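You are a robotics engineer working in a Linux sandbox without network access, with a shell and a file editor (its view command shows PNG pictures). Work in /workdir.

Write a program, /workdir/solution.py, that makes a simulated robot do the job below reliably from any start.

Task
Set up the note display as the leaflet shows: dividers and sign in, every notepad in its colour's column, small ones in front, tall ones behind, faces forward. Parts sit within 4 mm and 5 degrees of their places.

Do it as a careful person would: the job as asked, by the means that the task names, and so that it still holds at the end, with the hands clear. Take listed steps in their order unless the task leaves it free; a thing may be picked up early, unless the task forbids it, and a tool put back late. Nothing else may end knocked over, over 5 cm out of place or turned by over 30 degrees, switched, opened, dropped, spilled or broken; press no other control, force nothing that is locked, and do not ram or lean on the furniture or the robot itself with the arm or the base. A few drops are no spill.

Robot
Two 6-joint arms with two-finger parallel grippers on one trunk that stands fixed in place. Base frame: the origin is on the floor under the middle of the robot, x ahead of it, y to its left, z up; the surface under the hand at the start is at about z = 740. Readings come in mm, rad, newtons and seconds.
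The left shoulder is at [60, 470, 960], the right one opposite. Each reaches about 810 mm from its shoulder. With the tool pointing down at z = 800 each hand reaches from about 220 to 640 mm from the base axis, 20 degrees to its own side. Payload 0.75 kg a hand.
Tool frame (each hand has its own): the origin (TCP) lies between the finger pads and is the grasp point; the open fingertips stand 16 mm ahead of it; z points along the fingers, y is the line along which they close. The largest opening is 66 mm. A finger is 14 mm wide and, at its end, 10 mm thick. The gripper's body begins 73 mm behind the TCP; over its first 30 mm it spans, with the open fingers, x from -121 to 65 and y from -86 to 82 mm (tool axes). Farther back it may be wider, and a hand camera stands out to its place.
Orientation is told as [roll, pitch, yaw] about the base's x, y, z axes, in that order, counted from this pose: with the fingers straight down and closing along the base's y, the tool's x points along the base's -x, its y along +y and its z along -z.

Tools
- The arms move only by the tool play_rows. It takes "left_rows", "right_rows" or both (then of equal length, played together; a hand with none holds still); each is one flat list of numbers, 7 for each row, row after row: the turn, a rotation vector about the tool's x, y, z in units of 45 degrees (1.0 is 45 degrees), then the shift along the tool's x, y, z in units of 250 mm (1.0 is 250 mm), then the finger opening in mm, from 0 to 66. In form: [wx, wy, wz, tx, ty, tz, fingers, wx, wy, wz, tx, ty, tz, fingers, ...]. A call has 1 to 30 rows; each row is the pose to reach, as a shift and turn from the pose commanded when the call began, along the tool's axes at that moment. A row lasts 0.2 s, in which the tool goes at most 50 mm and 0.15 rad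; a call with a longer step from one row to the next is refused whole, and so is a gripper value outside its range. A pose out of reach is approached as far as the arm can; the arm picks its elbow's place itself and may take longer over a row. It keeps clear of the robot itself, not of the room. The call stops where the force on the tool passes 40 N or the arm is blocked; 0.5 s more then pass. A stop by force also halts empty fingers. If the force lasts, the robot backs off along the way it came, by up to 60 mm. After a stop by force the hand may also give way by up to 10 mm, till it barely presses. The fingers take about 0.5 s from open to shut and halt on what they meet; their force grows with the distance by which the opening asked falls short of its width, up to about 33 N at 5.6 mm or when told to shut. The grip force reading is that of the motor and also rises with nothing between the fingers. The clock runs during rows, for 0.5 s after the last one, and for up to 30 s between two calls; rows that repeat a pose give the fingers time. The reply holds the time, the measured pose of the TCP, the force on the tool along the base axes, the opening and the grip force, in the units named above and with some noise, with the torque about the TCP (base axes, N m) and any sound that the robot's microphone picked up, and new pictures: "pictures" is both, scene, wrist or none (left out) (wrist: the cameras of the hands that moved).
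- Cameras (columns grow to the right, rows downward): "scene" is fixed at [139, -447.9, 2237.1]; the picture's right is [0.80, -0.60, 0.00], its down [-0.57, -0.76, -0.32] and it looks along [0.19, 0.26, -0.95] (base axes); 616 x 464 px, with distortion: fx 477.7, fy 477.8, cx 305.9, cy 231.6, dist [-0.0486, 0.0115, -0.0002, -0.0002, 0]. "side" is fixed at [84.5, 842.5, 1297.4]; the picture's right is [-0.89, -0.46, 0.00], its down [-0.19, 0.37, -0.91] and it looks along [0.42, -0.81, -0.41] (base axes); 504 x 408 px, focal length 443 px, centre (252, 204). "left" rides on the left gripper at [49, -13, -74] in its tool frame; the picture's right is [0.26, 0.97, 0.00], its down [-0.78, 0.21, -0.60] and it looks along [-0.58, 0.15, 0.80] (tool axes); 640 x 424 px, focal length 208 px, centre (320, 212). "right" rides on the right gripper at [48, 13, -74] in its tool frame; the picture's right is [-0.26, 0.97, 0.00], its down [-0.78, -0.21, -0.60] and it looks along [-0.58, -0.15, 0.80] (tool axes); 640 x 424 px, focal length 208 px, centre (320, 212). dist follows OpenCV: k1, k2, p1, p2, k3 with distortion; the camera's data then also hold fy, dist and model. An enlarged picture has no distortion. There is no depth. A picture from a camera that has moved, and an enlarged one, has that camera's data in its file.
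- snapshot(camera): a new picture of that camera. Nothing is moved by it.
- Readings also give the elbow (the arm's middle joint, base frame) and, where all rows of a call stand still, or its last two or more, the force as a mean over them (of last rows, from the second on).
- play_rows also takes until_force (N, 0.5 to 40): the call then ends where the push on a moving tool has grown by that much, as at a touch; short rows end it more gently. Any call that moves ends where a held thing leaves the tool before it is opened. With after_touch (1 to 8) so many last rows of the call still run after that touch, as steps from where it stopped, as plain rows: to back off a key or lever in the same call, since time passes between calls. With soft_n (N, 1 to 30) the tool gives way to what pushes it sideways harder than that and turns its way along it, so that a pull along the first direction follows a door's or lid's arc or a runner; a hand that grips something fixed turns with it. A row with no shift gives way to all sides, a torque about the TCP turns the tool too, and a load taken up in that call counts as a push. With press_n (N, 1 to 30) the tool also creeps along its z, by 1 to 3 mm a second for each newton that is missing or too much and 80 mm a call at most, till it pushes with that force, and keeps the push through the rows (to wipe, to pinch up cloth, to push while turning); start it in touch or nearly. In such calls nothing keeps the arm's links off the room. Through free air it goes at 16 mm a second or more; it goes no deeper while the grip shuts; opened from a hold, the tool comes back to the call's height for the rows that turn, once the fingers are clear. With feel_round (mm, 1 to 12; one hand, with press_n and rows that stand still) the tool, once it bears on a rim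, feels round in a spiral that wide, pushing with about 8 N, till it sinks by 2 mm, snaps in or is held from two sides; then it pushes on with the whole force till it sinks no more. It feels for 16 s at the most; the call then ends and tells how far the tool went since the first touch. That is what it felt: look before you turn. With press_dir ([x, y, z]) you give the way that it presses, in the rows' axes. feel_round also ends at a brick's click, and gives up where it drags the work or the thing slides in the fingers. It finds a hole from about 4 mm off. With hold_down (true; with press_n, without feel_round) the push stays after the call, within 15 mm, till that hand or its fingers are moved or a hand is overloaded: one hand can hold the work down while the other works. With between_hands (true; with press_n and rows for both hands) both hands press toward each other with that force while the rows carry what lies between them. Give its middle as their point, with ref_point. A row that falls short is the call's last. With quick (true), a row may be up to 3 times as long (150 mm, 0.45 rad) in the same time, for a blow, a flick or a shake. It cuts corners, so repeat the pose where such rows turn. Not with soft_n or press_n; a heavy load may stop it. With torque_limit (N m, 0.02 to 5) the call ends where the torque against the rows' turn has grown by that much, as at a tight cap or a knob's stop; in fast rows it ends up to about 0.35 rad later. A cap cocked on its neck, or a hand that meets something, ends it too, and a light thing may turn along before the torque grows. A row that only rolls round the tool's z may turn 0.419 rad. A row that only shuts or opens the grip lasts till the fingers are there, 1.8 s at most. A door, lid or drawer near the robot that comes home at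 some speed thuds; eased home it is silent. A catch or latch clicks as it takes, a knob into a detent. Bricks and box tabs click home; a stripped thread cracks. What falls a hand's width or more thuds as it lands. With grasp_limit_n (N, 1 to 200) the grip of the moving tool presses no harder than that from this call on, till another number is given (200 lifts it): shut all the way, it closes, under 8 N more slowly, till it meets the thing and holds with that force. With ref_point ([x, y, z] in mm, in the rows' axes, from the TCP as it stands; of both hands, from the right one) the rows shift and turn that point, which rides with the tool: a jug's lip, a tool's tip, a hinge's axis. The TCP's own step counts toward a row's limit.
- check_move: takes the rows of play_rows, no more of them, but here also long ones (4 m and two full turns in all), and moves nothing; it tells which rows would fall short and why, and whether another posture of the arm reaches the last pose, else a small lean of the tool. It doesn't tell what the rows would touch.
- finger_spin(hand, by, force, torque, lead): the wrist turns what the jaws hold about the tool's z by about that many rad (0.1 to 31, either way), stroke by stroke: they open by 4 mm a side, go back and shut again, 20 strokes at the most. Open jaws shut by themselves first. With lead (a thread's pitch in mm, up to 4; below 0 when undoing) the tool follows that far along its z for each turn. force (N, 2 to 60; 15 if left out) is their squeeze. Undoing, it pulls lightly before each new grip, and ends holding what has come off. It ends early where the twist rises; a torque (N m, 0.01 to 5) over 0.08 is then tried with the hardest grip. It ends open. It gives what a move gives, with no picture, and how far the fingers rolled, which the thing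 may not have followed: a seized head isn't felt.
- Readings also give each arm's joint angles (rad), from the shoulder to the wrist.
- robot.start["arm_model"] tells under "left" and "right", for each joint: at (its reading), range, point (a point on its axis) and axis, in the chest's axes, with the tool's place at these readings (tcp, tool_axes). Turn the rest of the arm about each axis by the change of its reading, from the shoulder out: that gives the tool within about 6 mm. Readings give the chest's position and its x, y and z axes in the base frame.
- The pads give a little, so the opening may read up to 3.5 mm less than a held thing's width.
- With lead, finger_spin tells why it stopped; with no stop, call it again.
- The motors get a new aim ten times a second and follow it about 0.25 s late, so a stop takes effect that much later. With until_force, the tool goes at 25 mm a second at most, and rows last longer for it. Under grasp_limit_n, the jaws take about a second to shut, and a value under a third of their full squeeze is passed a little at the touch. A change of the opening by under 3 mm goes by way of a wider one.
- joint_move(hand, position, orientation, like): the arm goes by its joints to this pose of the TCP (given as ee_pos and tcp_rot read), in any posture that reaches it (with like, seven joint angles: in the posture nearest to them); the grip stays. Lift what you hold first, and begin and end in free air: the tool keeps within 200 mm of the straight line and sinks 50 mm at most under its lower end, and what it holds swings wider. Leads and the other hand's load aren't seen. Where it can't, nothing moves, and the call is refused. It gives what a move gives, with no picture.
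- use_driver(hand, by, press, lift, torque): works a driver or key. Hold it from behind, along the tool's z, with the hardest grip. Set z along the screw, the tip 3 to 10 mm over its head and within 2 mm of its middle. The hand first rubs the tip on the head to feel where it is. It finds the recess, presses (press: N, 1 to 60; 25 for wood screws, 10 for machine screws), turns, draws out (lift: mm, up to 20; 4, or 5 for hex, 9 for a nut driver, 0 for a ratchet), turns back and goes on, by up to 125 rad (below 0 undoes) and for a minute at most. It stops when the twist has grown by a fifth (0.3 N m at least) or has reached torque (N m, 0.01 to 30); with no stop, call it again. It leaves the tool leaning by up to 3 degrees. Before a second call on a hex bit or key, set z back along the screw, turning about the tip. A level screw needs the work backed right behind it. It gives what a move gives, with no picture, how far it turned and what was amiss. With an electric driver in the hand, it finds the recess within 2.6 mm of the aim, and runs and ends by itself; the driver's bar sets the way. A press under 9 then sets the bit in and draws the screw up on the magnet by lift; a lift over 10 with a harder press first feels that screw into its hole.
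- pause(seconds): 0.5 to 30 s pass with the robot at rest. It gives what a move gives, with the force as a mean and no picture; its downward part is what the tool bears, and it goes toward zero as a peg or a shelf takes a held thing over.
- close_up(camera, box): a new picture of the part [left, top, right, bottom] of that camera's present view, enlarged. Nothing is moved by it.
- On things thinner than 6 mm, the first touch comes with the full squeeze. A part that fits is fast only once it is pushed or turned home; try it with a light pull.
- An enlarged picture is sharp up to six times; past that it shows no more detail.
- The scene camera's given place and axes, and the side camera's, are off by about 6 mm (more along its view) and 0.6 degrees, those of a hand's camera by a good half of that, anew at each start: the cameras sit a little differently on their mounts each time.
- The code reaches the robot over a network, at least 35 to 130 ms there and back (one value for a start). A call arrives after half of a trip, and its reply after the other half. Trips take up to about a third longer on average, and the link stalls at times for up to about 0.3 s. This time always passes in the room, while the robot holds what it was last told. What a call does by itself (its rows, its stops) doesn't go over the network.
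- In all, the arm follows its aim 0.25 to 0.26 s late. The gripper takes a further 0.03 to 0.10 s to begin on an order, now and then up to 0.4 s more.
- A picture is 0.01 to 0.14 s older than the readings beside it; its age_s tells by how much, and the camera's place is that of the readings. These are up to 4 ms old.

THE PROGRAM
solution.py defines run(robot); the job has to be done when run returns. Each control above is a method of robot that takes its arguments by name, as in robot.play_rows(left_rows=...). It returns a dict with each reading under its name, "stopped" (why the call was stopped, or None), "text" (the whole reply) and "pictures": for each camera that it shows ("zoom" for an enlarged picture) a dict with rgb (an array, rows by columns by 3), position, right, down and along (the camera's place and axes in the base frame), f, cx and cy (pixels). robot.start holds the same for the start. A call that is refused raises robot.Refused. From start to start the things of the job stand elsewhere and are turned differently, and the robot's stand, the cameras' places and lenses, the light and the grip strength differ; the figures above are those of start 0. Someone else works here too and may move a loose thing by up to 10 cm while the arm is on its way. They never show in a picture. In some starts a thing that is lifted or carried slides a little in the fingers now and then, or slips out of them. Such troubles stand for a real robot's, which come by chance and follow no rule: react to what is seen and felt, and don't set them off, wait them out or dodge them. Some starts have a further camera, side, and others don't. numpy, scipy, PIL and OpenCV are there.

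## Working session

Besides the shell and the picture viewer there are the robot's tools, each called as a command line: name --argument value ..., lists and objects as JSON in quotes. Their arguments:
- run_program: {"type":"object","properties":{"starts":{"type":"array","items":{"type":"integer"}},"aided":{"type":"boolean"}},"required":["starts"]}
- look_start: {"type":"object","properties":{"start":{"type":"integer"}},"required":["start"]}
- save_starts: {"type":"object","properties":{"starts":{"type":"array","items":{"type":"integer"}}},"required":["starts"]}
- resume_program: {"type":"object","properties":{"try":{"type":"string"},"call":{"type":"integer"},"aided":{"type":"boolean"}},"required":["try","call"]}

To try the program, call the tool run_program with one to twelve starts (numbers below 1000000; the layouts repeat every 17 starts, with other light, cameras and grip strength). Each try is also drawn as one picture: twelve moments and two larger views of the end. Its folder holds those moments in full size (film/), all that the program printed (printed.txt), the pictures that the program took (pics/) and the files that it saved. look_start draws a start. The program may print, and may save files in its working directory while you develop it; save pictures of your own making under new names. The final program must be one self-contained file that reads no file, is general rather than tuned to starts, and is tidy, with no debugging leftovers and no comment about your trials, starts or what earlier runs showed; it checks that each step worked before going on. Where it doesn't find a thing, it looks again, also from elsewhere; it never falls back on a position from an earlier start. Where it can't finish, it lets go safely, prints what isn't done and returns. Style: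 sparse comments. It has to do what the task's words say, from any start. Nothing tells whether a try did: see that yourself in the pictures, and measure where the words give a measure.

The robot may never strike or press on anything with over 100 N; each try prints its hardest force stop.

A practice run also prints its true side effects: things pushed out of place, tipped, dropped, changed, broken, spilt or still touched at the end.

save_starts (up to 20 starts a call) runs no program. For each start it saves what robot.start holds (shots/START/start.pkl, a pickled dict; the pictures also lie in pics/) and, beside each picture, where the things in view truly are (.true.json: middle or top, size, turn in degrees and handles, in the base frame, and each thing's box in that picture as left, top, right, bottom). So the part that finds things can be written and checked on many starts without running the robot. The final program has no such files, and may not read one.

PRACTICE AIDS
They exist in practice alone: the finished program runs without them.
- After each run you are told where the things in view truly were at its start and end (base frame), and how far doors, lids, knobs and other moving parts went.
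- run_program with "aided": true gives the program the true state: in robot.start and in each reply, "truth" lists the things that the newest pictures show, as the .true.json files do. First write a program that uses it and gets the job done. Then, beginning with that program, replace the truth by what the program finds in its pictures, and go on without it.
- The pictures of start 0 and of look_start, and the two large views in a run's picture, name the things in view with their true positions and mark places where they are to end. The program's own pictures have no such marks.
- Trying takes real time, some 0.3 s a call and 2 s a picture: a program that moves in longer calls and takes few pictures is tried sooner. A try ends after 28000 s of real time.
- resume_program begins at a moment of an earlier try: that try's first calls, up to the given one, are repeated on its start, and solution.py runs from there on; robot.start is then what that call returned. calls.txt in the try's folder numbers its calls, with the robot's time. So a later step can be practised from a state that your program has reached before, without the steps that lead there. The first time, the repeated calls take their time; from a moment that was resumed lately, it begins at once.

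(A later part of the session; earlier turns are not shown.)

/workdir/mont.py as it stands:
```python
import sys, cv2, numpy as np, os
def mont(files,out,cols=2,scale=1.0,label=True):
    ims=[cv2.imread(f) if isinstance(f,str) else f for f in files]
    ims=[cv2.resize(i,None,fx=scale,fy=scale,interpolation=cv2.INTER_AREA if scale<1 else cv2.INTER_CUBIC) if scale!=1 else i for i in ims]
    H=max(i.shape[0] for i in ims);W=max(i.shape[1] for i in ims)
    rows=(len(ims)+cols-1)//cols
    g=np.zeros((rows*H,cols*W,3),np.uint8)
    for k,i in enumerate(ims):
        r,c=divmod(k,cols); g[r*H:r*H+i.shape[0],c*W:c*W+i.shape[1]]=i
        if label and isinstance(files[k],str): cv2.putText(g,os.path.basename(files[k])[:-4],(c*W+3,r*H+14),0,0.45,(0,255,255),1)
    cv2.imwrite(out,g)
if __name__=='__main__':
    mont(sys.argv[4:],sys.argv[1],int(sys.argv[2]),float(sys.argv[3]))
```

```bash
cd /workdir && cat src/e_arm.py
```

```text
class Trouble(Exception):
    pass


class Lost(Trouble):
    pass


class Regression:
    """A Gaussian process over an arm's postures: a linear part, and one that holds only near a posture."""

    def __init__(self, length, most):
        self.length, self.most, self.seen, self.factor = length, most, [], None

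    def near(self, a, b):
        d = norm((a[:, None] - b) * [1, 1, 1, .5, .5, .3], axis=2) / self.length
        return (1 + d) * np.exp(-d)

    def add(self, q, linear, local, value, noise):
        self.seen.append((q, linear, local, value, noise))
        if len(self.seen) > self.most:
            Q = np.array([s[0] for s in self.seen])
            del self.seen[np.triu(self.near(Q, Q), 1)[:self.most // 2].sum(1).argmax()]
        qs, linear, local, values, noises = zip(*self.seen)
        self.Q, self.linear, self.local, self.n = np.array(qs), np.vstack(linear), np.vstack(local), len(value)
        K = np.kron(self.near(self.Q, self.Q), np.ones((self.n, self.n))) * (self.local @ self.local.T)
        self.factor = cho_factor(K + self.linear @ self.linear.T + block_diag(*noises))
        self.weights = cho_solve(self.factor, np.concatenate(values))

    def link(self, q, linear, local):
        return linear @ self.linear.T + np.repeat(self.near(q[None], self.Q), self.n) * (local @ self.local.T)

    def mean(self, q, linear, local):
        return self.link(q, linear, local) @ self.weights if self.seen else np.zeros(len(linear))

    def doubt(self, q, linear, local):
        K = linear @ linear.T + local @ local.T
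        if self.seen:
            link = self.link(q, linear, local)
            K = K - link @ cho_solve(self.factor, link.T)
        return K


class Arm:
    """One arm. It learns how far its true pose is from its readings, and how far each joint trails its command."""

    def __init__(self, robot, hand):
        self.robot, self.hand, self.joints = robot, hand, Joints(robot.start, hand)
        self.side = self.joints.side
        self.tool = Node(np.eye(4), None, hand_shape(self.side))
        self.fingers = [Node(np.eye(4), self.tool, finger_shape(k)) for k in (-1, 1)]
        self.links = [Node(np.eye(4), None, LINK) for _ in range(2)]
        self.bodies = [self.tool] + self.fingers + self.links
        self.camera = Node(inv(tool_pose(robot.start, hand)) @ camera_pose(robot.start['pictures'][hand]), self.tool)
        self.error = Regression(.25, 70)
        self.lags = [Regression(.2, 40) for _ in range(6)]
        self.grip, self.held, self.command, self.way, self.stopped = 66., None, None, np.ones(6), None
        self.empty_force, self.least_force, self.retreat = 0., 0., None
        self.update(robot.start)

    def update(self, reply):
        self.read, self.q = tool_pose(reply, self.hand), np.array(reply[self.hand + '_joint angles'])[JOINTS]
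        self.opening, self.force = reply[self.hand + '_opening'], reply[self.hand + '_finger_force']
        self.tool.T = moved(self.read, self.error.mean(*self.error_terms(self.q)))
        for k, finger in zip((-1, 1), self.fingers):
            finger.T = shift(y=k * self.opening / 2)
        for link, T in zip(self.links, self.joints.links(self.q)):
            link.T = T

    def error_terms(self, q):
        T, J = self.joints.forward(q)
        base = np.eye(6)
        base[3:, :3] = np.cross(T[:3, 3] - [450, 0, TABLE], np.eye(3))
        own = np.kron(np.eye(2), T[:3, :3])
        return (q, np.c_[J * .035, base * np.repeat([.008, 8], 3), own * np.repeat([.01, 2.5], 3)],
                np.c_[J * .002, np.diag(np.repeat([.007, 1.5], 3))])

    def doubt(self):
        """The spread of the tool's true pose, in its own axes."""
        own = np.kron(np.eye(2), self.tool.T[:3, :3])
        K = own.T @ self.error.doubt(*self.error_terms(self.q)) @ own
        return np.linalg.cholesky(2 * K + np.diag(np.repeat([.006, 1.], 3)) ** 2)

    def learn(self, L):
        """Takes the tool's present pose, with this spread, as seen."""
        L = np.kron(np.eye(2), self.tool.T[:3, :3]) @ L
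        self.error.add(*self.error_terms(self.q), gap(self.read, self.tool.T), L @ L.T + np.diag(np.repeat([.001, .15], 3)) ** 2)

    def lag_terms(self, q, way):
        T, J = self.joints.forward(q)
        load = (J[5] + np.cross(J[:3].T, T[:3, :3] @ self.joints.wrist * .7)[:, 2]) / 500
        usual = -way * FRICTION - SAG * load * np.where(way * load > 0, 1, [1, .07, -.2, 1, 1, 1])
        return usual, [(q, np.array([[1, w, g, w * g]]) * s, np.array([[1, w]]) * .6 * s)
                       for w, g, s in zip(way, load, [.001, .004, .003, .002, .002, .002])]

    def lag(self, q, way):
        usual, terms = self.lag_terms(q, way)
        return usual + [r.mean(*t)[0] for r, t in zip(self.lags, terms)]

    def lag_now(self):
        J = self.joints.forward(self.q)[1] * WEIGHTS[:, None]
        return np.linalg.solve(J.T @ J + 4 * np.eye(6), J.T @ (gap(self.command, self.read) * WEIGHTS))

    def posture(self, T, q=None):
        """The joint angles at which the tool truly has this pose."""
        q = self.joints.solve(T, self.q if q is None else q)
        for _ in range(2):
            q = self.joints.solve(moved(T, -self.error.mean(*self.error_terms(q))), q)
        return q

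    def best_posture(self, T):
        """A posture for this pose, wherever the arm is now, or None if it is out of reach."""
        q = self.posture(T, self.joints.guess(moved(T, -self.error.mean(*self.error_terms(self.joints.guess(T))))))
        return q if norm(gap(self.true_pose(self.joints.limited(q)), T) * WEIGHTS) < 1 else None

    def ghost(self, T, opening):
        tool = Node(T, None, self.tool.shape)
        return [tool] + [Node(shift(y=k * opening / 2), tool, REACHING[k]) for k in (-1, 1)]

    def ghost_at(self, q):
        """The whole arm, with what it holds, in this posture."""
        hand = self.ghost(self.true_pose(q), self.opening if self.held else self.grip)
        held = [Node(self.held.T, hand[0], self.held.shape)] if self.held else []
        return hand + held + [Node(T, None, LINK) for T in self.joints.links(q)]

    def true_pose(self, q):
        return moved(self.joints.forward(q)[0], self.error.mean(*self.error_terms(q)))

    def jump(self, T, q=None):
        """Goes by the joints through free air, to the posture nearest to this one; afterwards the command is known."""
        angles = Rotation.from_matrix(T[:3, :3] @ DOWN).as_euler('xyz')
        like = {} if q is None else {'like': np.insert(q, 2, 0).tolist()}
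        try:
            reply = self.robot.joint_move(hand=self.hand, position=T[:3, 3].tolist(), orientation=angles.tolist(), **like)
        except self.robot.Refused as refusal:
            trace('REFUSED', refusal)  # dev
            return False
        return self.arrive(reply, T)

    def arrive(self, reply, command):
        self.update(reply)
        self.stopped, self.command = reply['stopped'], self.read if reply['stopped'] else command
        if self.stopped: trace('STOPPED', self.hand, reply['stopped'][:90])  # dev
        if self.held and self.opening < 2 and self.force < self.least_force:
            self.least_force = -np.inf
            raise Trouble(f'the {self.held} slipped in the fingers')
        return not self.stopped

    def commands(self, postures, free):
        """The poses to command so that the joints pass through these postures in spite of their friction."""
        here = self.joints.solve(self.read, self.q)
        lag, turned_at, last, out = self.lag_now(), here.copy(), here, []
        total = np.abs(np.diff([here] + list(postures), axis=0)).sum(0)
        for q in postures:
            going = free & (total > .001) & (np.abs(q - last) > 1e-5)
            way = np.where(going, np.sign(q - last), self.way)
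            turned_at = np.where(way != self.way, last, turned_at)
            lag, last, self.way = np.where(going, self.lag(q, way), lag), q, way
            T, J = self.joints.forward(q)
            out.append(moved(T, -J @ lag))
        return out, going, turned_at

    def play(self, poses, **options):
        path = []
        for T in poses:
            last = path[-1] if path else self.command
            step = untwist(inv(last) @ T)
            n = int(max(norm(step[:3]) / .14, norm(step[3:]) / 47)) + 1
            path += [blend(last, T, (i + 1) / n) for i in range(n)]
        while path:
            part, path = path[:30], path[30:]
            rows = [np.r_[untwist(inv(self.command) @ T) / np.repeat([np.pi / 4, 250], 3), self.grip] for T in part]
            reply = self.robot.play_rows(**{self.hand + '_rows': np.ravel(rows).tolist()}, **options)
            if not self.arrive(reply, part[-1]):
                return False
            if 'out of reach' in reply['text'] or norm(gap(self.command, self.read) * WEIGHTS) > 50:
                # A row that falls short ends the call, and leaves the command unknown.
                trace('SHORT', self.hand, gap(self.command, self.read) * WEIGHTS, self.q, [l[:150] for l in reply['text'].split('\n') if not re.match(r'(left|right)[_ ](ee|tcp|ft|open|fing|joint|elb)|chest|clock', l)])  # dev
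                self.command = self.read
                self.jump(self.read, self.q)
                return False
        return True

    def follow(self, postures, touching=False, free=True):
        poses, going, turned_at = self.commands(postures, free)
        if not self.play(poses):
            return False
        MOVES.append((self.hand, touching, self.q, turned_at, postures[-1], self.joints.solve(self.read, self.q), going, self.way, self.lag_now(), self.lag_terms(self.q, self.way)[0], len(postures)))  # dev
        usual, terms = self.lag_terms(self.q, self.way)
        if not touching and np.abs(self.lag_now() - usual).max() < .03:
            now = self.joints.solve(self.read, self.q)
            for j, miss in enumerate(self.lag_now() - usual):
                went, asked = ((q - turned_at)[j] * self.way[j] for q in (now, postures[-1]))
                if went > .002 or (asked > .002 and going[j]):
                    stuck = 0 if went > .002 else .002 * self.way[j]
                    self.lags[j].add(*terms[j], [miss - stuck], np.eye(1) * (1.2 * SCATTER[j]) ** 2)
        return True

    def travel(self, postures):
        """Follows postures through free air. Where the wrist is nearly straight, rows may take it the wrong way round."""
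        for straight, run in itertools.groupby(postures, lambda q: abs(q[4]) < .2):
            run = list(run)
            if not (all(self.jump(self.commands([q], True)[0][0], q) for q in run[::-3][::-1]) if straight else self.follow(run)):
                return False
        return True

    def line(self, *goals, step=20., touching=False):
        """Takes the tool along straight lines through these true poses."""
        postures, last, q = [], self.tool.T, self.q
        for T in goals:
            d = untwist(inv(last) @ T)
            n = int(max(norm(d[:3]) * 300, norm(d[3:])) / step) + 1
            for i in range(n):
                q = self.posture(blend(last, T, (i + 1) / n), q)
                postures.append(q)
            last = T
        return self.follow(postures, touching)

    def swing(self, *stops, step=30.):
        """The postures that take the joints evenly through these."""
        stops = np.array((self.q,) + stops)
        places = [self.joints.forward(q)[0] for q in stops]
        lengths = [max(norm(d[:3]) * 300, norm(d[3:]), 1) for d in map(gap, places, places[1:])]
        along = np.cumsum([0] + list(np.maximum(lengths, np.abs(np.diff(stops, axis=0)).max(1) * 300)))
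        s = np.linspace(0, 1, int(along[-1] / step) + 4)[1:]
        s = along[-1] * (.5 * s + .5 * s * s * (3 - 2 * s))
        return np.array([np.interp(s, along, angles) for angles in stops.T]).T

    def measure(self, T, point, within, degrees):
        """The way to this pose and the joints' effect on it, at a point of the tool and in units of the tolerance."""
        W = np.eye(6)
        W[3:, :3] = np.cross(self.tool.T[:3, :3] @ point, np.eye(3))
        W /= np.r_[np.broadcast_to(degrees, 3) * DEG, within][:, None]
        return W @ gap(self.tool.T, T), W @ self.joints.forward(self.q)[1]

    def nudge(self, T, point=(0, 0, 0), within=(1, 1, 1), degrees=1., touching=False):
        """A short move by those joints that help more than their friction harms."""
        miss, J = self.measure(T, point, within, degrees)
        options = []
        for used in list(itertools.product((0, 1), repeat=6))[1:]:
            dq = np.linalg.lstsq(J * used, miss, rcond=None)[0]
            scatter = used * np.where(np.sign(dq) == self.way, SCATTER, 1.6 * SCATTER)
            options.append((norm(J @ dq - miss) ** 2 + norm(J * scatter) ** 2, tuple(dq), used))
        cost, dq, used = min(options)
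        s = np.linspace(0, 1, int(norm(gap(self.tool.T, T)[3:]) / 5) + 2)[1:, None]
        return self.follow(self.joints.solve(self.read, self.q) + s * dq, touching, np.array(used, bool))

    def settle(self, T, point=(0, 0, 0), within=(1, 1, 1), degrees=1., tries=4, touching=False):
        """Corrects the pose till that point of the tool is within so many mm (base axes); gives the miss in these units."""
        for k in range(tries + 1):
            miss = np.abs(self.measure(T, point, within, degrees)[0]).max()
            if miss < 1 or k == tries:
                trace('  settled', k, self.measure(T, point, (1, 1, 1), 1)[0])  # dev
                return miss
            if not self.nudge(T, point, within, degrees, touching):
                return np.inf

    def squeeze(self, opening, **options):
        self.grip = float(min(opening, 66))
        return self.play([self.command] * 2, **options)

    def shut_on(self, thick):
        """Shuts the fingers and tells whether they met something so thick. A card shows only in the motor's force."""
        self.squeeze(0)
        self.least_force = min(.9 * self.force, 1.12 * self.empty_force)
        return abs(self.opening - thick) < 1.8 + thick / 15 and self.force > 1.03 * self.empty_force

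    def withdraw(self, step=8.):
        """Goes back the way the hand came, out of a slot or off a part."""
        if self.retreat is not None:
            if self.held is None and self.grip == 0:
                self.squeeze(self.opening + 12)
            self.line(self.retreat, step=step, touching=step < 10)
            self.retreat = None

    def view(self, points=None):
        """A picture of the hand's camera; with points, a close one of them."""
        if points is None:
            reply = self.robot.snapshot(camera=self.hand)
            self.wide = View(reply['pictures'][self.hand], self.camera)
            return self.wide
        return close_view(self.robot, self.hand, self.wide, points)
```

```bash
cd /workdir && python3 mont.py v/a.png 2 1.0 runs/039_start48/ov/{320,321,332,333,338,339}.jpg; cat src/y_dev.py
```

```text
import time, pickle, os, re
np.set_printoptions(suppress=True, linewidth=200)
T00 = time.process_time()
LOGF = open('trace.txt', 'w') if os.path.basename(os.getcwd()) != 'workdir' else None
def trace(*a):
    a = [str(x).replace("np.float64", "") if isinstance(x, list) else x for x in a]
    print(file=LOGF, flush=True, *[np.round(x, 1).tolist() if isinstance(x, np.ndarray) else round(float(x), 2) if isinstance(x, (float, np.floating)) else x for x in a])
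def deg(T):
    return untwist(T) * np.repeat([1 / DEG, 1], 3)
SHOT = [0]
def overlay(tag, view, bodies, only=None, sc=1.5):
    im = (255 * (np.clip(view.image[:, :, ::-1], 0, 255) / 255) ** .7).astype(np.uint8); im = cv2.resize(im, None, fx=sc, fy=sc, interpolation=cv2.INTER_CUBIC)
    m = Marks(view, bodies, 5, only)
    if len(m.px):
        o, w = m.edges(3); ok = ((np.abs(o) < 1.2) & (w > .1)).any(1)
        for p, k in zip(m.px, ok): cv2.circle(im, tuple(int(v) for v in np.round(((p + .5) * sc - .5) * 16)), 14, (0, 255, 0) if k else (0, 0, 255), -1, cv2.LINE_AA, 4)
    SHOT[0] += 1; os.makedirs('ov', exist_ok=True); cv2.putText(im, '%d %s' % (SHOT[0], tag), (5, 18), 0, .6, (0, 255, 255), 1, cv2.LINE_AA)
    cv2.imwrite('ov/%03d.jpg' % SHOT[0], im)
    return SHOT[0]
MOVES = []
TRUTH = {}
class Spy:
    def __init__(self, robot): self._r = robot; TRUTH['n'] = 0
    def __getattr__(self, name):
        f = getattr(self._r, name)
        if name in ('start', 'Refused'): return f
        def call(**k):
            r = f(**k); TRUTH['n'] += 1
            if name in ('snapshot', 'close_up'): TRUTH['pics'] = TRUTH.get('pics', 0) + 1
            if r.get('truth'):
                t = r['truth']; t = t['things'] if isinstance(t, dict) else t
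                if name == 'snapshot' and k.get('camera') == 'scene' or 'pictures' in r and r['pictures']: TRUTH.setdefault('log', []).append(t)
            return r
        return call
def truth_error(node):
    if 'log' not in TRUTH or not hasattr(node, 'kind'): return ''
    c = apply(node.world(), [{'tall': .1, 'square': 0, 'small': 0}.get(node.kind, 0), 0, {'tall': 66.2, 'square': 50.3, 'small': 37.7, 'divider': 59, 'sign': 42.3}[node.kind]])
    D = node.goal.parent.T
    c = c - D[:3, 3] + [round((D[0, 3] - 25) / 50) * 50 + 25, round((D[1, 3] + 90) / 50) * 50 - 90, 740]
    for t in TRUTH['log'][:-5:-1]:
        d = [c - x['centre'] for x in t if node.kind in x['name']]
        if d and min(map(norm, d)) < 25: return 'T' + str(min(d, key=norm).round(1).tolist())
    return 'T?'
def dump():
    pickle.dump(MOVES, open('moves.pkl', 'wb')); pickle.dump(STATES, open('states.pkl', 'wb'))
STATES = []
def all_nodes(w):
    return [w.scene, w.display] + w.racks + w.parts + [p.goal for p in w.parts] + [n for a in w.arms for n in a.bodies + [a.camera]]
def state_of(w):
    N = all_nodes(w)
    return [None if n is None else (n.T.copy(), None if n.parent is None else N.index(n.parent), n.colour) for n in N]
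def remember(w, views, before, free=()):
    N = all_nodes(w)
    STATES.append(dict(shot=SHOT[0], call=TRUTH.get('n'), views=[(v.n, N.index(v.camera)) for v in views], before=before, after=state_of(w),
                       free=[(N.index(n), L) for n, L in free], truth=TRUTH.get('log', [])[-len(views):], held=[a.held and N.index(a.held) for a in w.arms]))
def describe(g):
    z = g.T[:3, 2]
    return '|%s tilt %d lean %d roll %d th %.1f at %s' % (g.arm.hand[0], round(np.arctan2(z[1], -z[2]) / DEG), round(np.arcsin(z[0]) / DEG), np.sign(g.T[0, 1]), g.thick, apply(g.T, (0, 0, 16)).round().astype(int).tolist())
def true_of(part):
    if 'log' not in TRUTH: return ''
    c = apply(part.world(), part.middle)
    t = min((x for x in TRUTH['log'][-1] if part.kind in x['name']), key=lambda x: norm(c - x['centre']), default=None)
    return t and (t['centre'], t['yaw'], t['tilt'])

KEPT = [0]
def keep(tag, *objects):
    if LOGF is None or not globals().get('KEEP'): return
    import sys, types
    mod = sys.modules.setdefault('solution', types.ModuleType('solution'))
    for k, v in list(globals().items()):
        if isinstance(v, type) and v.__module__ in (__name__, 'solution'): setattr(mod, k, v); v.__module__ = 'solution'
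    class P(pickle.Pickler):
        def persistent_id(self, o): return 'robot' if type(o).__name__ in ('Spy', 'Butter') or isinstance(o, BaseException) else None
    KEPT[0] += 1; os.makedirs('keep', exist_ok=True)
    for o in objects:
        for c in o if isinstance(o, list) else []: c.view._gaps = None
    try: P(open('keep/%02d_%s.pkl' % (KEPT[0], tag), 'wb')).dump(objects)
    except Exception as e: trace('KEEPFAIL', repr(e))
def fetch(name):
    class U(pickle.Unpickler):
        def persistent_load(self, p): return None
    return U(open(name, 'rb')).load()
```

View /workdir/v/a.png

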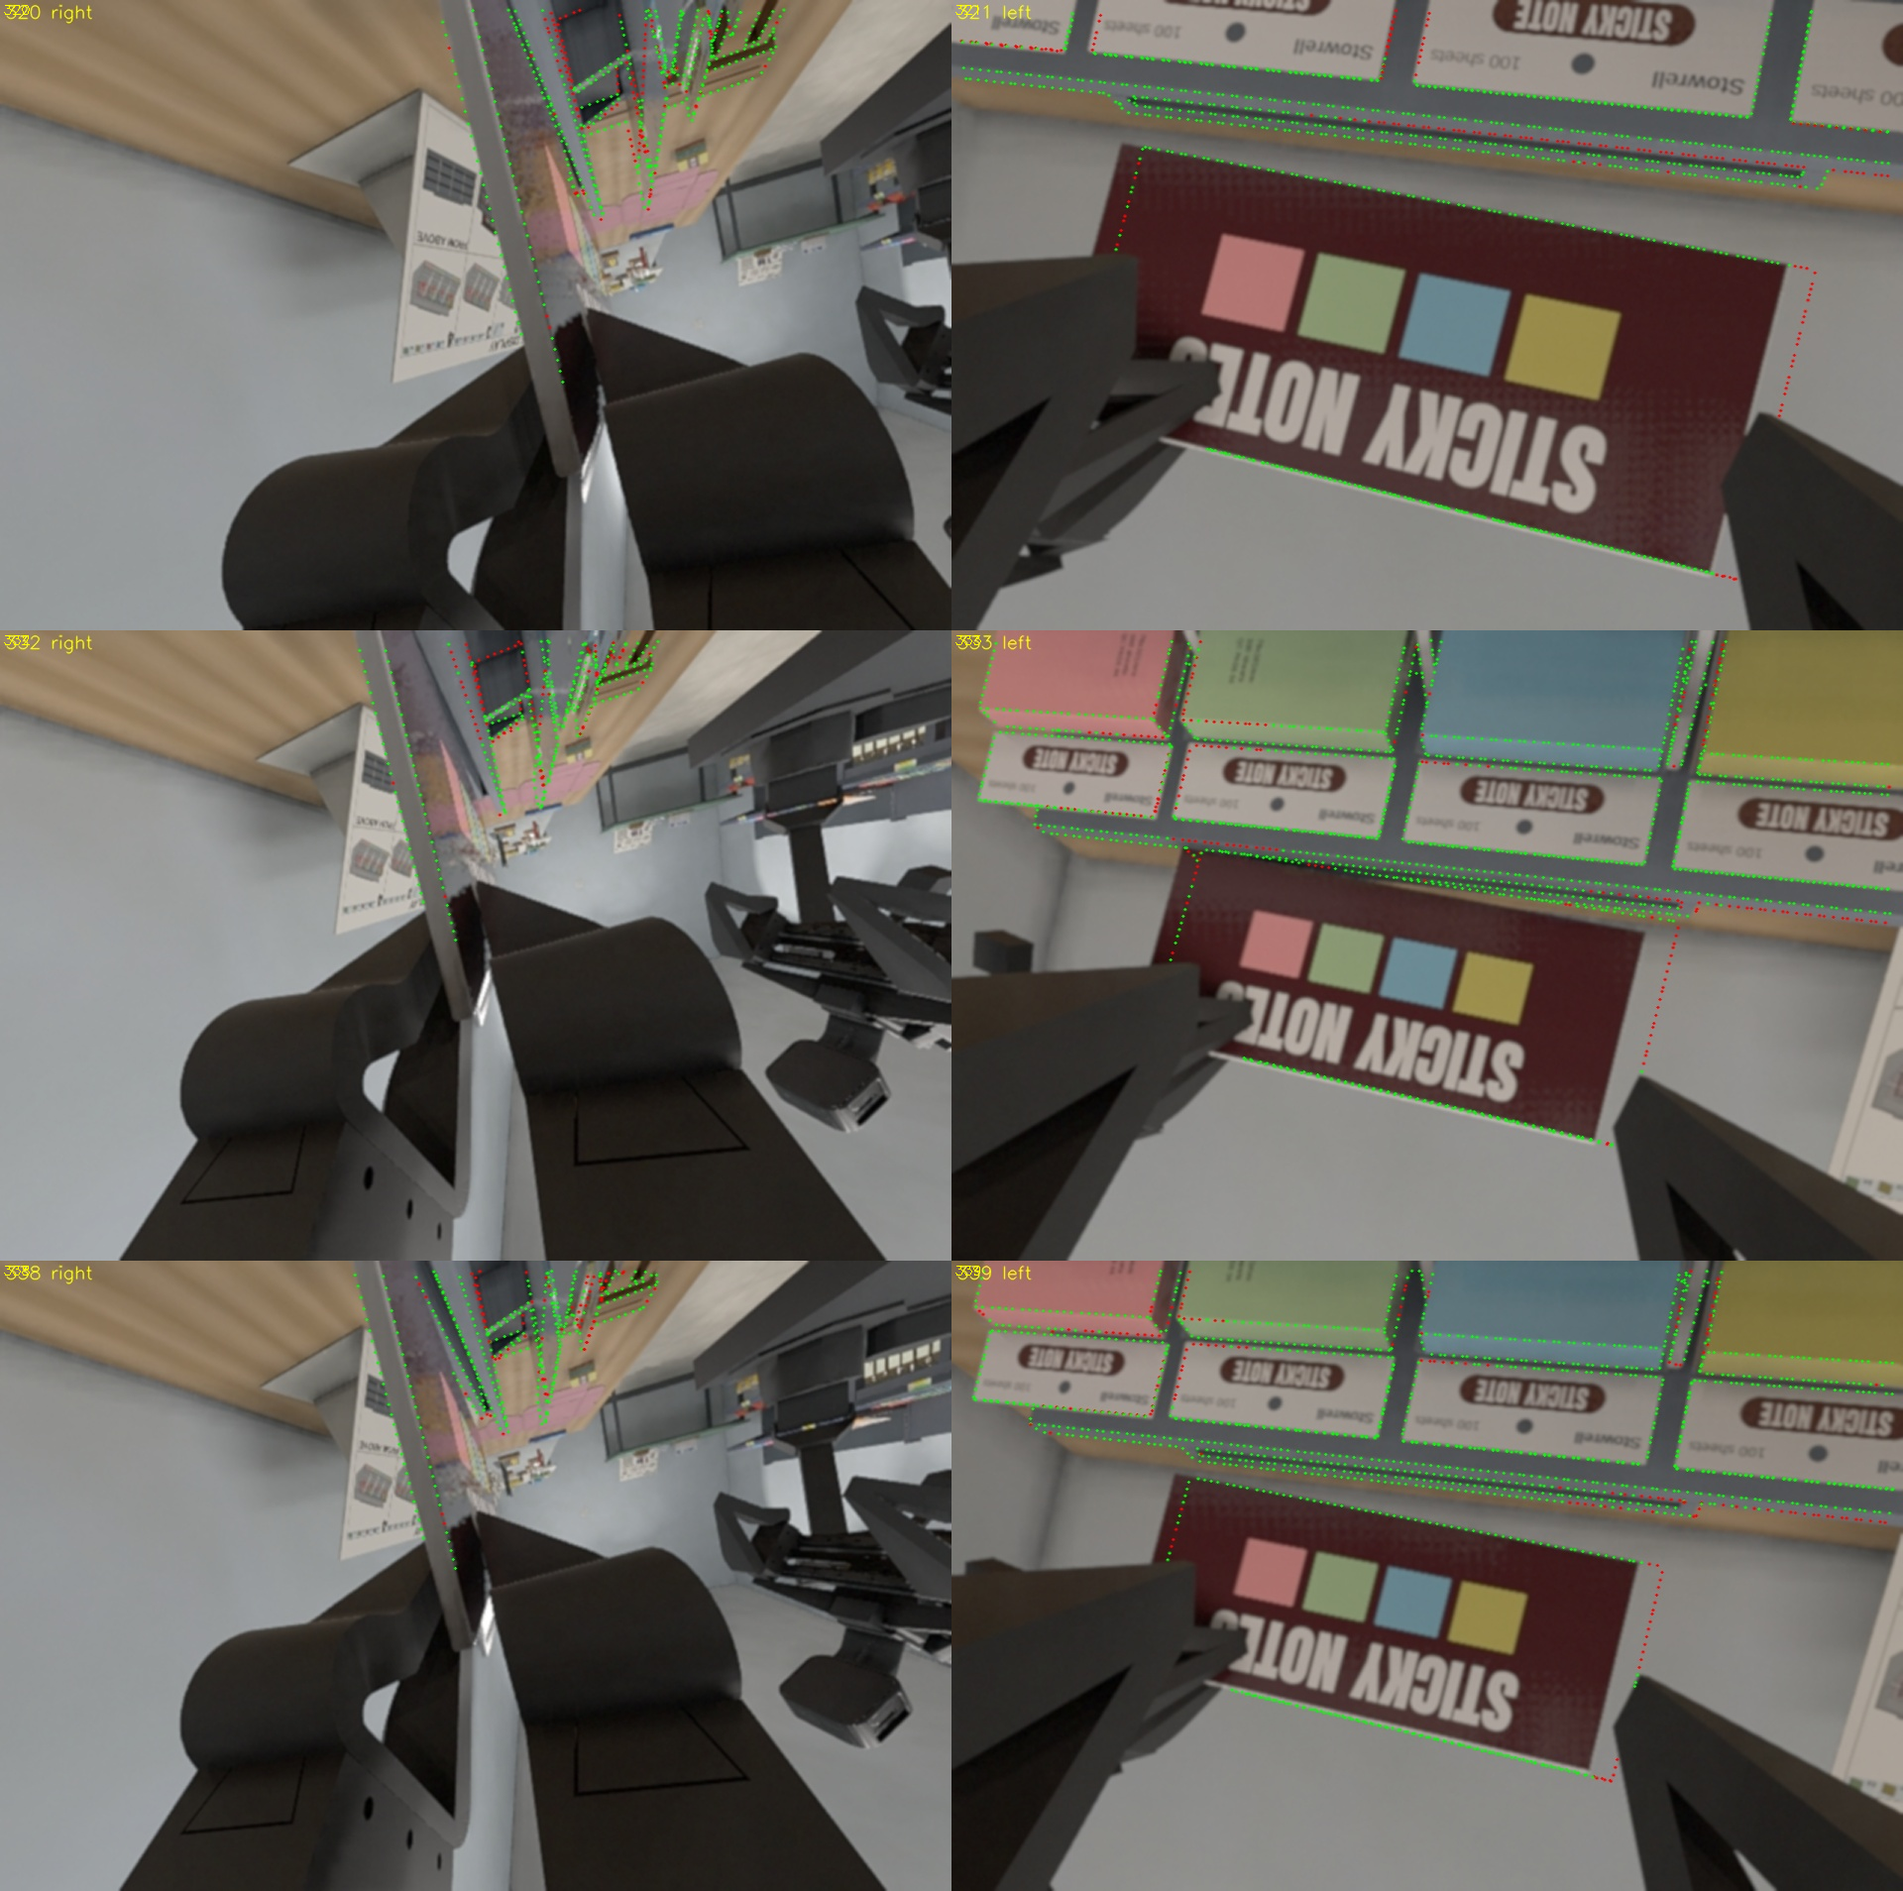

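```bash
cd /workdir && cat src/f_world.py
```

```text
# ---------------------------------------------------------------- the table and what stands on it

class Part(Node):
    def __init__(self, kind, rack, x):
        super().__init__(shift(x, 0, 6), rack, SHAPES[kind])
        self.kind, self.rack, self.home, self.goal = kind, rack, self.T, None
        self.middle = (self.shape.lo + self.shape.hi) / 2
        self.missing, self.doubtful, self.tries, self.missed, self.trouble = False, False, 0, [], 'it is not in its place'
        self.sighted = None

    def near(self, T, degrees, mm):
        """Whether the part's turn and its middle are so near to those of this pose."""
        M = inv(T) @ self.world()
        return norm(rotvec(M)) < degrees * DEG and norm(apply(M, self.middle) - self.middle) < mm

    def lying(self):
        return self.parent is None and bool(abs(self.T[2, 0]) > .8)

    def slots(self):
        return self.rack.T @ self.home, self.goal.world()

    def seated(self):
        return self.goal is not None and self.parent is self.goal and not self.doubtful and self.near(self.goal.world(), 4.6, 3.7)

    def lodge(self):
        """Ties the part, as it lies, to its rack, to its place or to neither."""
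        home, goal = self.slots()
        self.attach(self.rack if self.near(home, 3, 3) else self.goal if self.near(goal, 12, 20) else None)

    def __str__(self):
        return f'{self.colour} {self.kind} notepad' if self.kind in ROWS else self.kind


def corners(xs, ys, zs):
    return np.array(list(itertools.product(xs, ys, zs)), float)


def match_colours(samples):
    """The order of the four colours that suits these four samples best, whatever the colour of the light."""
    seen = np.log(np.array(samples, float) + 5) @ CHROMA
    meant = np.log([PAINT[c] for c in COLOURS]) @ CHROMA
    seen, meant = seen - seen.mean(0), meant - meant.mean(0)
    rated = sorted((-(seen * meant[list(p)]).sum() / (norm(seen) * norm(meant) + 1e-9), p) for p in itertools.permutations(range(4)))
    return [COLOURS[i] for i in rated[0][1]], -rated[0][0]


class World:
    def __init__(self, robot):
        self.robot = robot
        self.arms = self.left, self.right = Arm(robot, 'left'), Arm(robot, 'right')
        self.display = Node(np.eye(4), None, SHAPES['display'])
        self.racks, self.parts = [], []
        pads = [(kind, x) for kind, x in zip(np.repeat(['small', 'square', 'tall'], 2), range(-100, 101, 40))]
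        for name, content in (('pad rack', pads), ('pad rack', pads), ('divider rack', [('divider', x) for x in (-30, 0, 30)]),
                              ('sign rack', [('sign', 0)])):
            self.racks.append(Node(np.eye(4), None, SHAPES[name]))
            self.parts += [Part(str(kind), self.racks[-1], x) for kind, x in content]
        self.room = [Node(np.eye(4), self.display, shape) for shape in ROOM] + [Node(np.eye(4), None, STAND)]
        self.scene, self.first_clues = Node(np.eye(4)), []

    def other(self, arm):
        return self.left if arm is self.right else self.right

    def things(self):
        return [self.display] + self.racks + [part for part in self.parts if not part.missing]

    def group(self, root):
        return [node for node in self.things() if node.under(root)]

    def parts_near(self, point):
        return [part for part in self.parts if not part.missing and part.near(shift(*point), 360, 200)]

    def prop_of(self, part):
        """The pad of its own size that a pad leans on, if any: their headers then leave no room for a finger."""
        W = part.world()
        if part.kind in ROWS and .3 < abs(W[2, 0]) < .8 and W[2, 2] > .55:
            lean = W[:2, 2] / norm(W[:2, 2])
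            return next((other for other in self.parts_near(W[:3, 3]) if other.kind == part.kind and other is not part
                         and norm((other.world() - W)[:2, 3] - 40 * lean) < 22), None)

    def bodies(self):
        return self.things() + self.left.bodies + self.right.bodies

    def park_pose(self, arm):
        return shift(130, -200 * arm.side, 1100) @ turn(z=60 * arm.side) @ pose(DOWN)

    def scene_view(self):
        picture = self.robot.snapshot(camera='scene')['pictures']['scene']
        if not self.scene.T[:3, 3].any():
            self.scene.T = camera_pose(picture)
        return View(picture, self.scene)

    def find(self, wide, root, view, xs, ys, yaws):
        """Finds a thing in a view; failing that, in new pictures of the patches around."""
        bodies = self.group(root)
        score, best = comb(view, root, bodies, xs, ys, yaws), root.T
        for dx, dy in ((0, 0), (0, 1), (0, -1), (-1, 0), (1, 0)):
            if score > .6:
                break
            at = np.add(xs, dx * 130), np.add(ys, dy * 130)
            again = close_view(self.robot, 'scene', wide, corners(at[0] + [-110, 110], at[1] + [-110, 110], (TABLE, TABLE + 120)))
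            rating = comb(again, root, bodies, *at, yaws, count=8)
            if rating > score + .03:
                score, best, view = rating, root.T, again
        root.T = best
        if score < .42:
            raise Trouble('a rack or the display was not found')
        return view

    def survey(self):
        for arm in self.arms:
            if not any(arm.jump(raised(self.park_pose(arm), h)) for h in (0, 25, -25)):
                raise Trouble('the arms cannot be moved out of the view')
        wide = self.scene_view()

        def patch(xs, ys):
            return close_view(self.robot, 'scene', wide, corners(xs, ys, (TABLE, TABLE + 120)))

        views = [self.find(wide, self.display, patch((320, 660), (-400, 120)), (380, 600), (-260, 20), range(-9, 10, 3))]
        x, y = self.display.T[:2, 3]
        left, right = patch((x - 210, x + 150), (y + 170, y + 500)), patch((x - 210, x + 180), (y - 530, y - 170))
        for rack, view, xs, ys, yaws in zip(self.racks, (left, right, right, left),
                                            ((-160, 60), (-160, 60), (-190, 150), (-160, 80)),
                                            ((220, 320), (-320, -220), (-490, -320), (320, 490)),
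                                            (range(-12, 13, 3), range(-12, 13, 3), range(-142, -37, 4), range(45, 136, 3))):
            views.append(self.find(wide, rack, view, np.add(xs, x), np.add(ys, y), yaws))
        self.name_colours(views[1:3])
        for root in [self.display] + self.racks:
            eye, p = self.scene.T[:3, 3], root.T[:3, 3]
            root.T = shift(*(p + (p - eye) * (TABLE - p[2]) / (p[2] - eye[2]))) @ turn(z=rotvec(root.T)[2] / DEG)
        free = [(self.scene, spread(.7, (7, 7, 12)))] + [(root, spread((0, 0, 3), (20, 20, 0))) for root in [self.display] + self.racks]
        fit = Fit(list(dict.fromkeys(views)), self.things(), free).refine((5, 4, 3), 7.)
        self.first_clues = [self.clues(view) for view in self.table_views()]
        trace('survey', fit.score, [round(fit.share(self.group(r)), 2) for r in [self.display] + self.racks], self.display.T[:3, 3], fit.d[:6], [p.colour for p in self.parts[:12]])  # dev

    def table_views(self):
        wide = self.scene_view()
        return [close_view(self.robot, 'scene', wide, apply(self.display.T, corners((-260, 170), (y - 210, y + 210), (0, 100)))).freeze(self.arms)
                for y in (-360, 0, 380)]

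    def clues(self, view, stuffs=(), before=None):
        return Clues(view, self.things() + view.hiders + self.room, stuffs, before)

    def follow_rack(self, rack):
        """Finds a rack anew if it has been moved."""
        wide, T, bodies = self.scene_view(), rack.T, self.group(rack)
        view = close_view(self.robot, 'scene', wide, T[:3, 3] + corners((-220, 220), (-220, 220), (0, 120)))
        stayed = Fit([view], bodies, [(rack, spread((0, 0, 1), (3, 3, 0)))]).refine((4, 3)).score
        yaw = rotvec(T)[2] / DEG
        if stayed > .6 or comb(view, rack, bodies, *(T[:2, 3:4] + [-115, 115]), yaw + np.arange(-45, 46, 3)) < max(.5, stayed + .12):
            rack.T = T
        else:
            rack.T = shift(*rack.T[:2, 3], TABLE) @ turn(z=rotvec(rack.T)[2] / DEG)
            Fit([view], bodies, [(rack, spread((0, 0, 2), (6, 6, 0)))]).refine((5, 3))
        trace('rack', stayed, deg(inv(T) @ rack.T))  # dev

    def review(self, views, parts):
        """Refits the parts that may have been knocked. One that isn't seen in its place is left in doubt."""
        for part in parts:
            T, bodies = part.T, self.things()
            if sum(len(Marks(view, bodies, 5., [part]).px) for view in views) < 40:
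                continue
            stayed = Fit(views, bodies, [(part, spread(.6, .8))], [part]).refine((4, 3)).score
            part.T, knocked = T, 0.
            if stayed < .62:
                leaning = [T @ shift(z=9) @ turn(y=angle) @ shift(z=-9) for angle in (-11, 0, 11)]
                knocked = best_fit(views, bodies, part, spread((2, 4, 2), 2, (0, 0, 12)), leaning).score
                if knocked > max(.6, stayed + .2):
                    part.lodge()
                else:
                    part.T, part.doubtful = T, stayed < .35
            trace('  review', part, stayed, knocked, deg(inv(T) @ part.T) if part.parent else 'astray', part.doubtful)  # dev

    def locate(self, outline, clues, point, last):
        """Rates the poses of a missing part about this point, and gives the best with its rating."""
        part, views, others = outline.part, [clue.view for clue in clues], self.things()

        def rated(T):
            part.T = T
            fit = Fit(views, others + [part], [(part, spread(3, 3, part.middle))], [part]).search()
            hits = np.concatenate([[]] + [hit for marks, hit in fit.hits])
            likely = .2 * any(part.near(T, 3, 3) for T in part.slots()) - .05 * norm(gap(last, part.T)[:3])
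            cover = outline.cover(clues)
            trace('    rated', len(hits), hits.mean() if len(hits) else 0, cover, likely, deg(part.T))  # dev
            return hits.sum() / (len(hits) + 60) + cover - .3 * (cover < .06) + likely, part.T

        slots = [T for T in part.slots() if norm(apply(T, part.middle) - point) < 90]
        found = [rated(T) for T in slots]
        if not any(rating > 1.35 for rating, T in found):
            found += [rated(T @ shift(z=13) @ turn(y=angle)) for T in slots for angle in (-32, 32) if part.kind in ROWS]
            found += [rated(T) for T in outline.poses(clues, others, point)]
            best, centre = max(found, key=lambda f: f[0]), part.shape.solids[0].points.mean(0)
            found += [rated(best[1] @ shift(*centre) @ turn(*angles) @ shift(*-centre))
                      for angles in SYMMETRIES.get(part.kind, ()) if best[0] > .5]
        rating, part.T = max(found, key=lambda f: f[0])
        trace('  locate', part, rating, deg(part.T), [overlay('locate', c.view, self.things() + [part], [part]) for c in clues])  # dev
        return rating, part.T

    def assign(self, columns):
        """Gives each part its place and lists them in the leaflet's order."""
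        order = []
        dividers = sorted((p for p in self.parts if p.kind == 'divider'), key=lambda p: -p.world()[1, 3])
        for part, y in zip(dividers, (PITCH, 0, -PITCH)):
            part.goal = Node(shift(-.6, y, 10.2) @ turn(z=-90), self.display)
            order.append(part)
        for kind, (x, z) in ROWS.items():
            for k, colour in enumerate(columns):
                part = next(p for p in self.parts if (p.kind, p.colour) == (kind, colour))
                part.goal = Node(shift(x, (1.5 - k) * PITCH - .3 * np.sign(1.5 - k) * (k in (0, 3)), z), self.display)
                order.append(part)
        self.parts[-1].goal = Node(shift(77.3, 0, 154.8), self.display)
        return order + self.parts[-1:]

    def name_colours(self, views):
        for kind in ROWS:
            pads, samples = [p for p in self.parts if p.kind == kind], []
            for pad in pads:
                view, top = views[self.racks.index(pad.rack)], BLOCKS[kind]
                spots = np.vstack([corners((-3, -1), range(-32, 33, 4), [top]), corners([-4.7], range(-32, 33, 8), range(25, int(top), 5))])
                px = view.pixel(apply(pad.world(), spots))
                depth, body, solid, normal = cast(self.scene.T[:3, 3], view.rays(px), self.group(pad.rack))
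                rgb = view.colours(px[(body == self.group(pad.rack).index(pad)) & (solid == 0)] if (solid == 0).sum() > 9 else px)
                samples.append(np.median(rgb[np.argsort(-rgb.max(1))[:max(8, len(rgb) // 2)]], 0))
            colours, rating = match_colours(samples)
            trace('colours', kind, colours, rating)  # dev
            for pad, colour in zip(pads, colours):
                pad.colour = colour

    def calibrate(self, arm):
        """Finds from the fingers in its pictures how the hand's camera sits on its mount."""
        doubt = spread(.6, 4.)
        for opening in (66, 24):
            if arm.grip != opening:
                arm.squeeze(opening)
            view = arm.view()
            fit = Fit([view], arm.bodies, [(arm.camera, doubt)]).search()
            fit.views = [view, arm.view(apply(arm.tool.T, corners((-15, 15), (-opening / 2 - 18, opening / 2 + 18), (-20, 22))))]
            doubt = fit.refine((3, 3)).spread_of(arm.camera) * 1.5
            trace('mount', arm.hand, fit.score, deg(arm.camera.T), overlay('mount', fit.views[1], arm.bodies))  # dev
        for opening in (0, 8, 0, 8, 0):
            arm.squeeze(opening)
            arm.empty_force += arm.force / 3 * (opening == 0)
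            trace('empty', arm.force, arm.opening)  # dev

    def align(self, arm, fixed, close):
        """Takes a hand's pictures and fits its pose to the things that stand still, if need be within a wider spread."""
        views, T, doubt, found = [arm.view()], arm.tool.T, arm.doubt(), []
        for L in (doubt, widened(doubt, spread(1.5, 5)), widened(doubt, spread(3, 10))):
            arm.tool.T = T
            fit = Fit(views[:1], self.bodies(), [(arm.tool, L)], fixed)
            fit.search() if found or norm(L[:3]) > 2 * DEG else fit.refine((7, 4), 7.)
            if close is not None:
                fit.views = views = views[:1] + (views[1:] or [arm.view(close())])
                fit.refine((5, 3), 7.)
            found.append((fit.score - .04 * len(found), len(found), fit))
            if fit.score > .66:
                break
        if len(found) > 1: trace('  wider', arm.hand, [round(f[2].score, 2) for f in found])  # dev
        arm.tool.T = T
        return max(found)[2]

    def look(self, arms, part=None, doubt=None, close=None, starts=()):
        """Fits the hands' true poses, the racks and, within its spread of doubt about these starts, one part to new pictures."""
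        before, state = [arm.tool.T for arm in arms], state_of(self)  # dev
        fixed = [node for node in self.things() if node is not part and not any(node is arm.held for arm in self.arms)]
        hands, bodies = [self.align(arm, fixed, close) for arm in arms], self.bodies()
        views, loose = [view for fit in hands for view in fit.views], [(part, doubt)] if part else []
        frames = [fit.free[0] for fit in hands] + [(rack, spread((0, 0, .3), (.8, .8, 0))) for rack in self.racks]
        d = np.concatenate([fit.d for fit in hands] + [np.zeros(3 * len(self.racks))])
        scenery = Fit(views, bodies, frames, fixed)
        scenery.set(d)
        if part:
            own = best_fit(views, bodies, part, doubt, list(starts) or [part.T])
            d, part.T = np.r_[d, own.d], own.rest[0]
        scenery.set(scenery.d * 0)
        fit = Fit(views, bodies, frames + loose, self.things())
        fit.set(d)
        fit.refine((3,))
        fit.good = all(fit.share(fixed, arm.camera) > .48 for arm in arms)
        for arm, T in zip(arms, before):  # dev
            trace('  look', arm.hand, fit.share(fixed, arm.camera), deg(inv(T) @ arm.tool.T), [(round(fit.share([n], arm.camera), 2), deg(inv(fit.rest[-1]) @ n.T).round(1).tolist(), truth_error(n)) for n, L in loose], overlay(arm.hand, hands[arms.index(arm)].views[-1], self.bodies(), self.things()))  # dev
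        remember(self, views, state, fit.free)  # dev
        if fit.good:
            for arm in arms:
                arm.learn(fit.spread_of(arm.tool))
            if part and fit.share([part]) > .6:
                part.sighted = part.world()
        else:
            fit.set(fit.d * 0)
        return fit

    def still_view(self, arm, points):
        """A close view of these points whose camera has been fitted to it, as a list that is empty if that failed."""
        fit = self.look([arm], close=lambda: points)
        return [fit.views[1].freeze(self.arms)] if fit.good else []

    def read_labels(self, arm):
        """The colours of the columns, from the labels on the display's front."""
        D = self.display.T
        view = arm.view(apply(D, corners([-76], (-180, 180), (0, 32))))
        samples = []
        for k in range(4):
            px = view.pixel(apply(D, corners([-76.3], np.arange(-34, 35, 2) + (1.5 - k) * PITCH, range(8, 27, 2))))
            rgb = view.colours(px)
            samples.append(np.median(rgb[np.argsort(-rgb.max(1))[:len(rgb) * 2 // 3]], 0))
        trace('labels', *match_colours(samples), overlay('labels', view, self.bodies(), self.things()))  # dev
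        return match_colours(samples)
```

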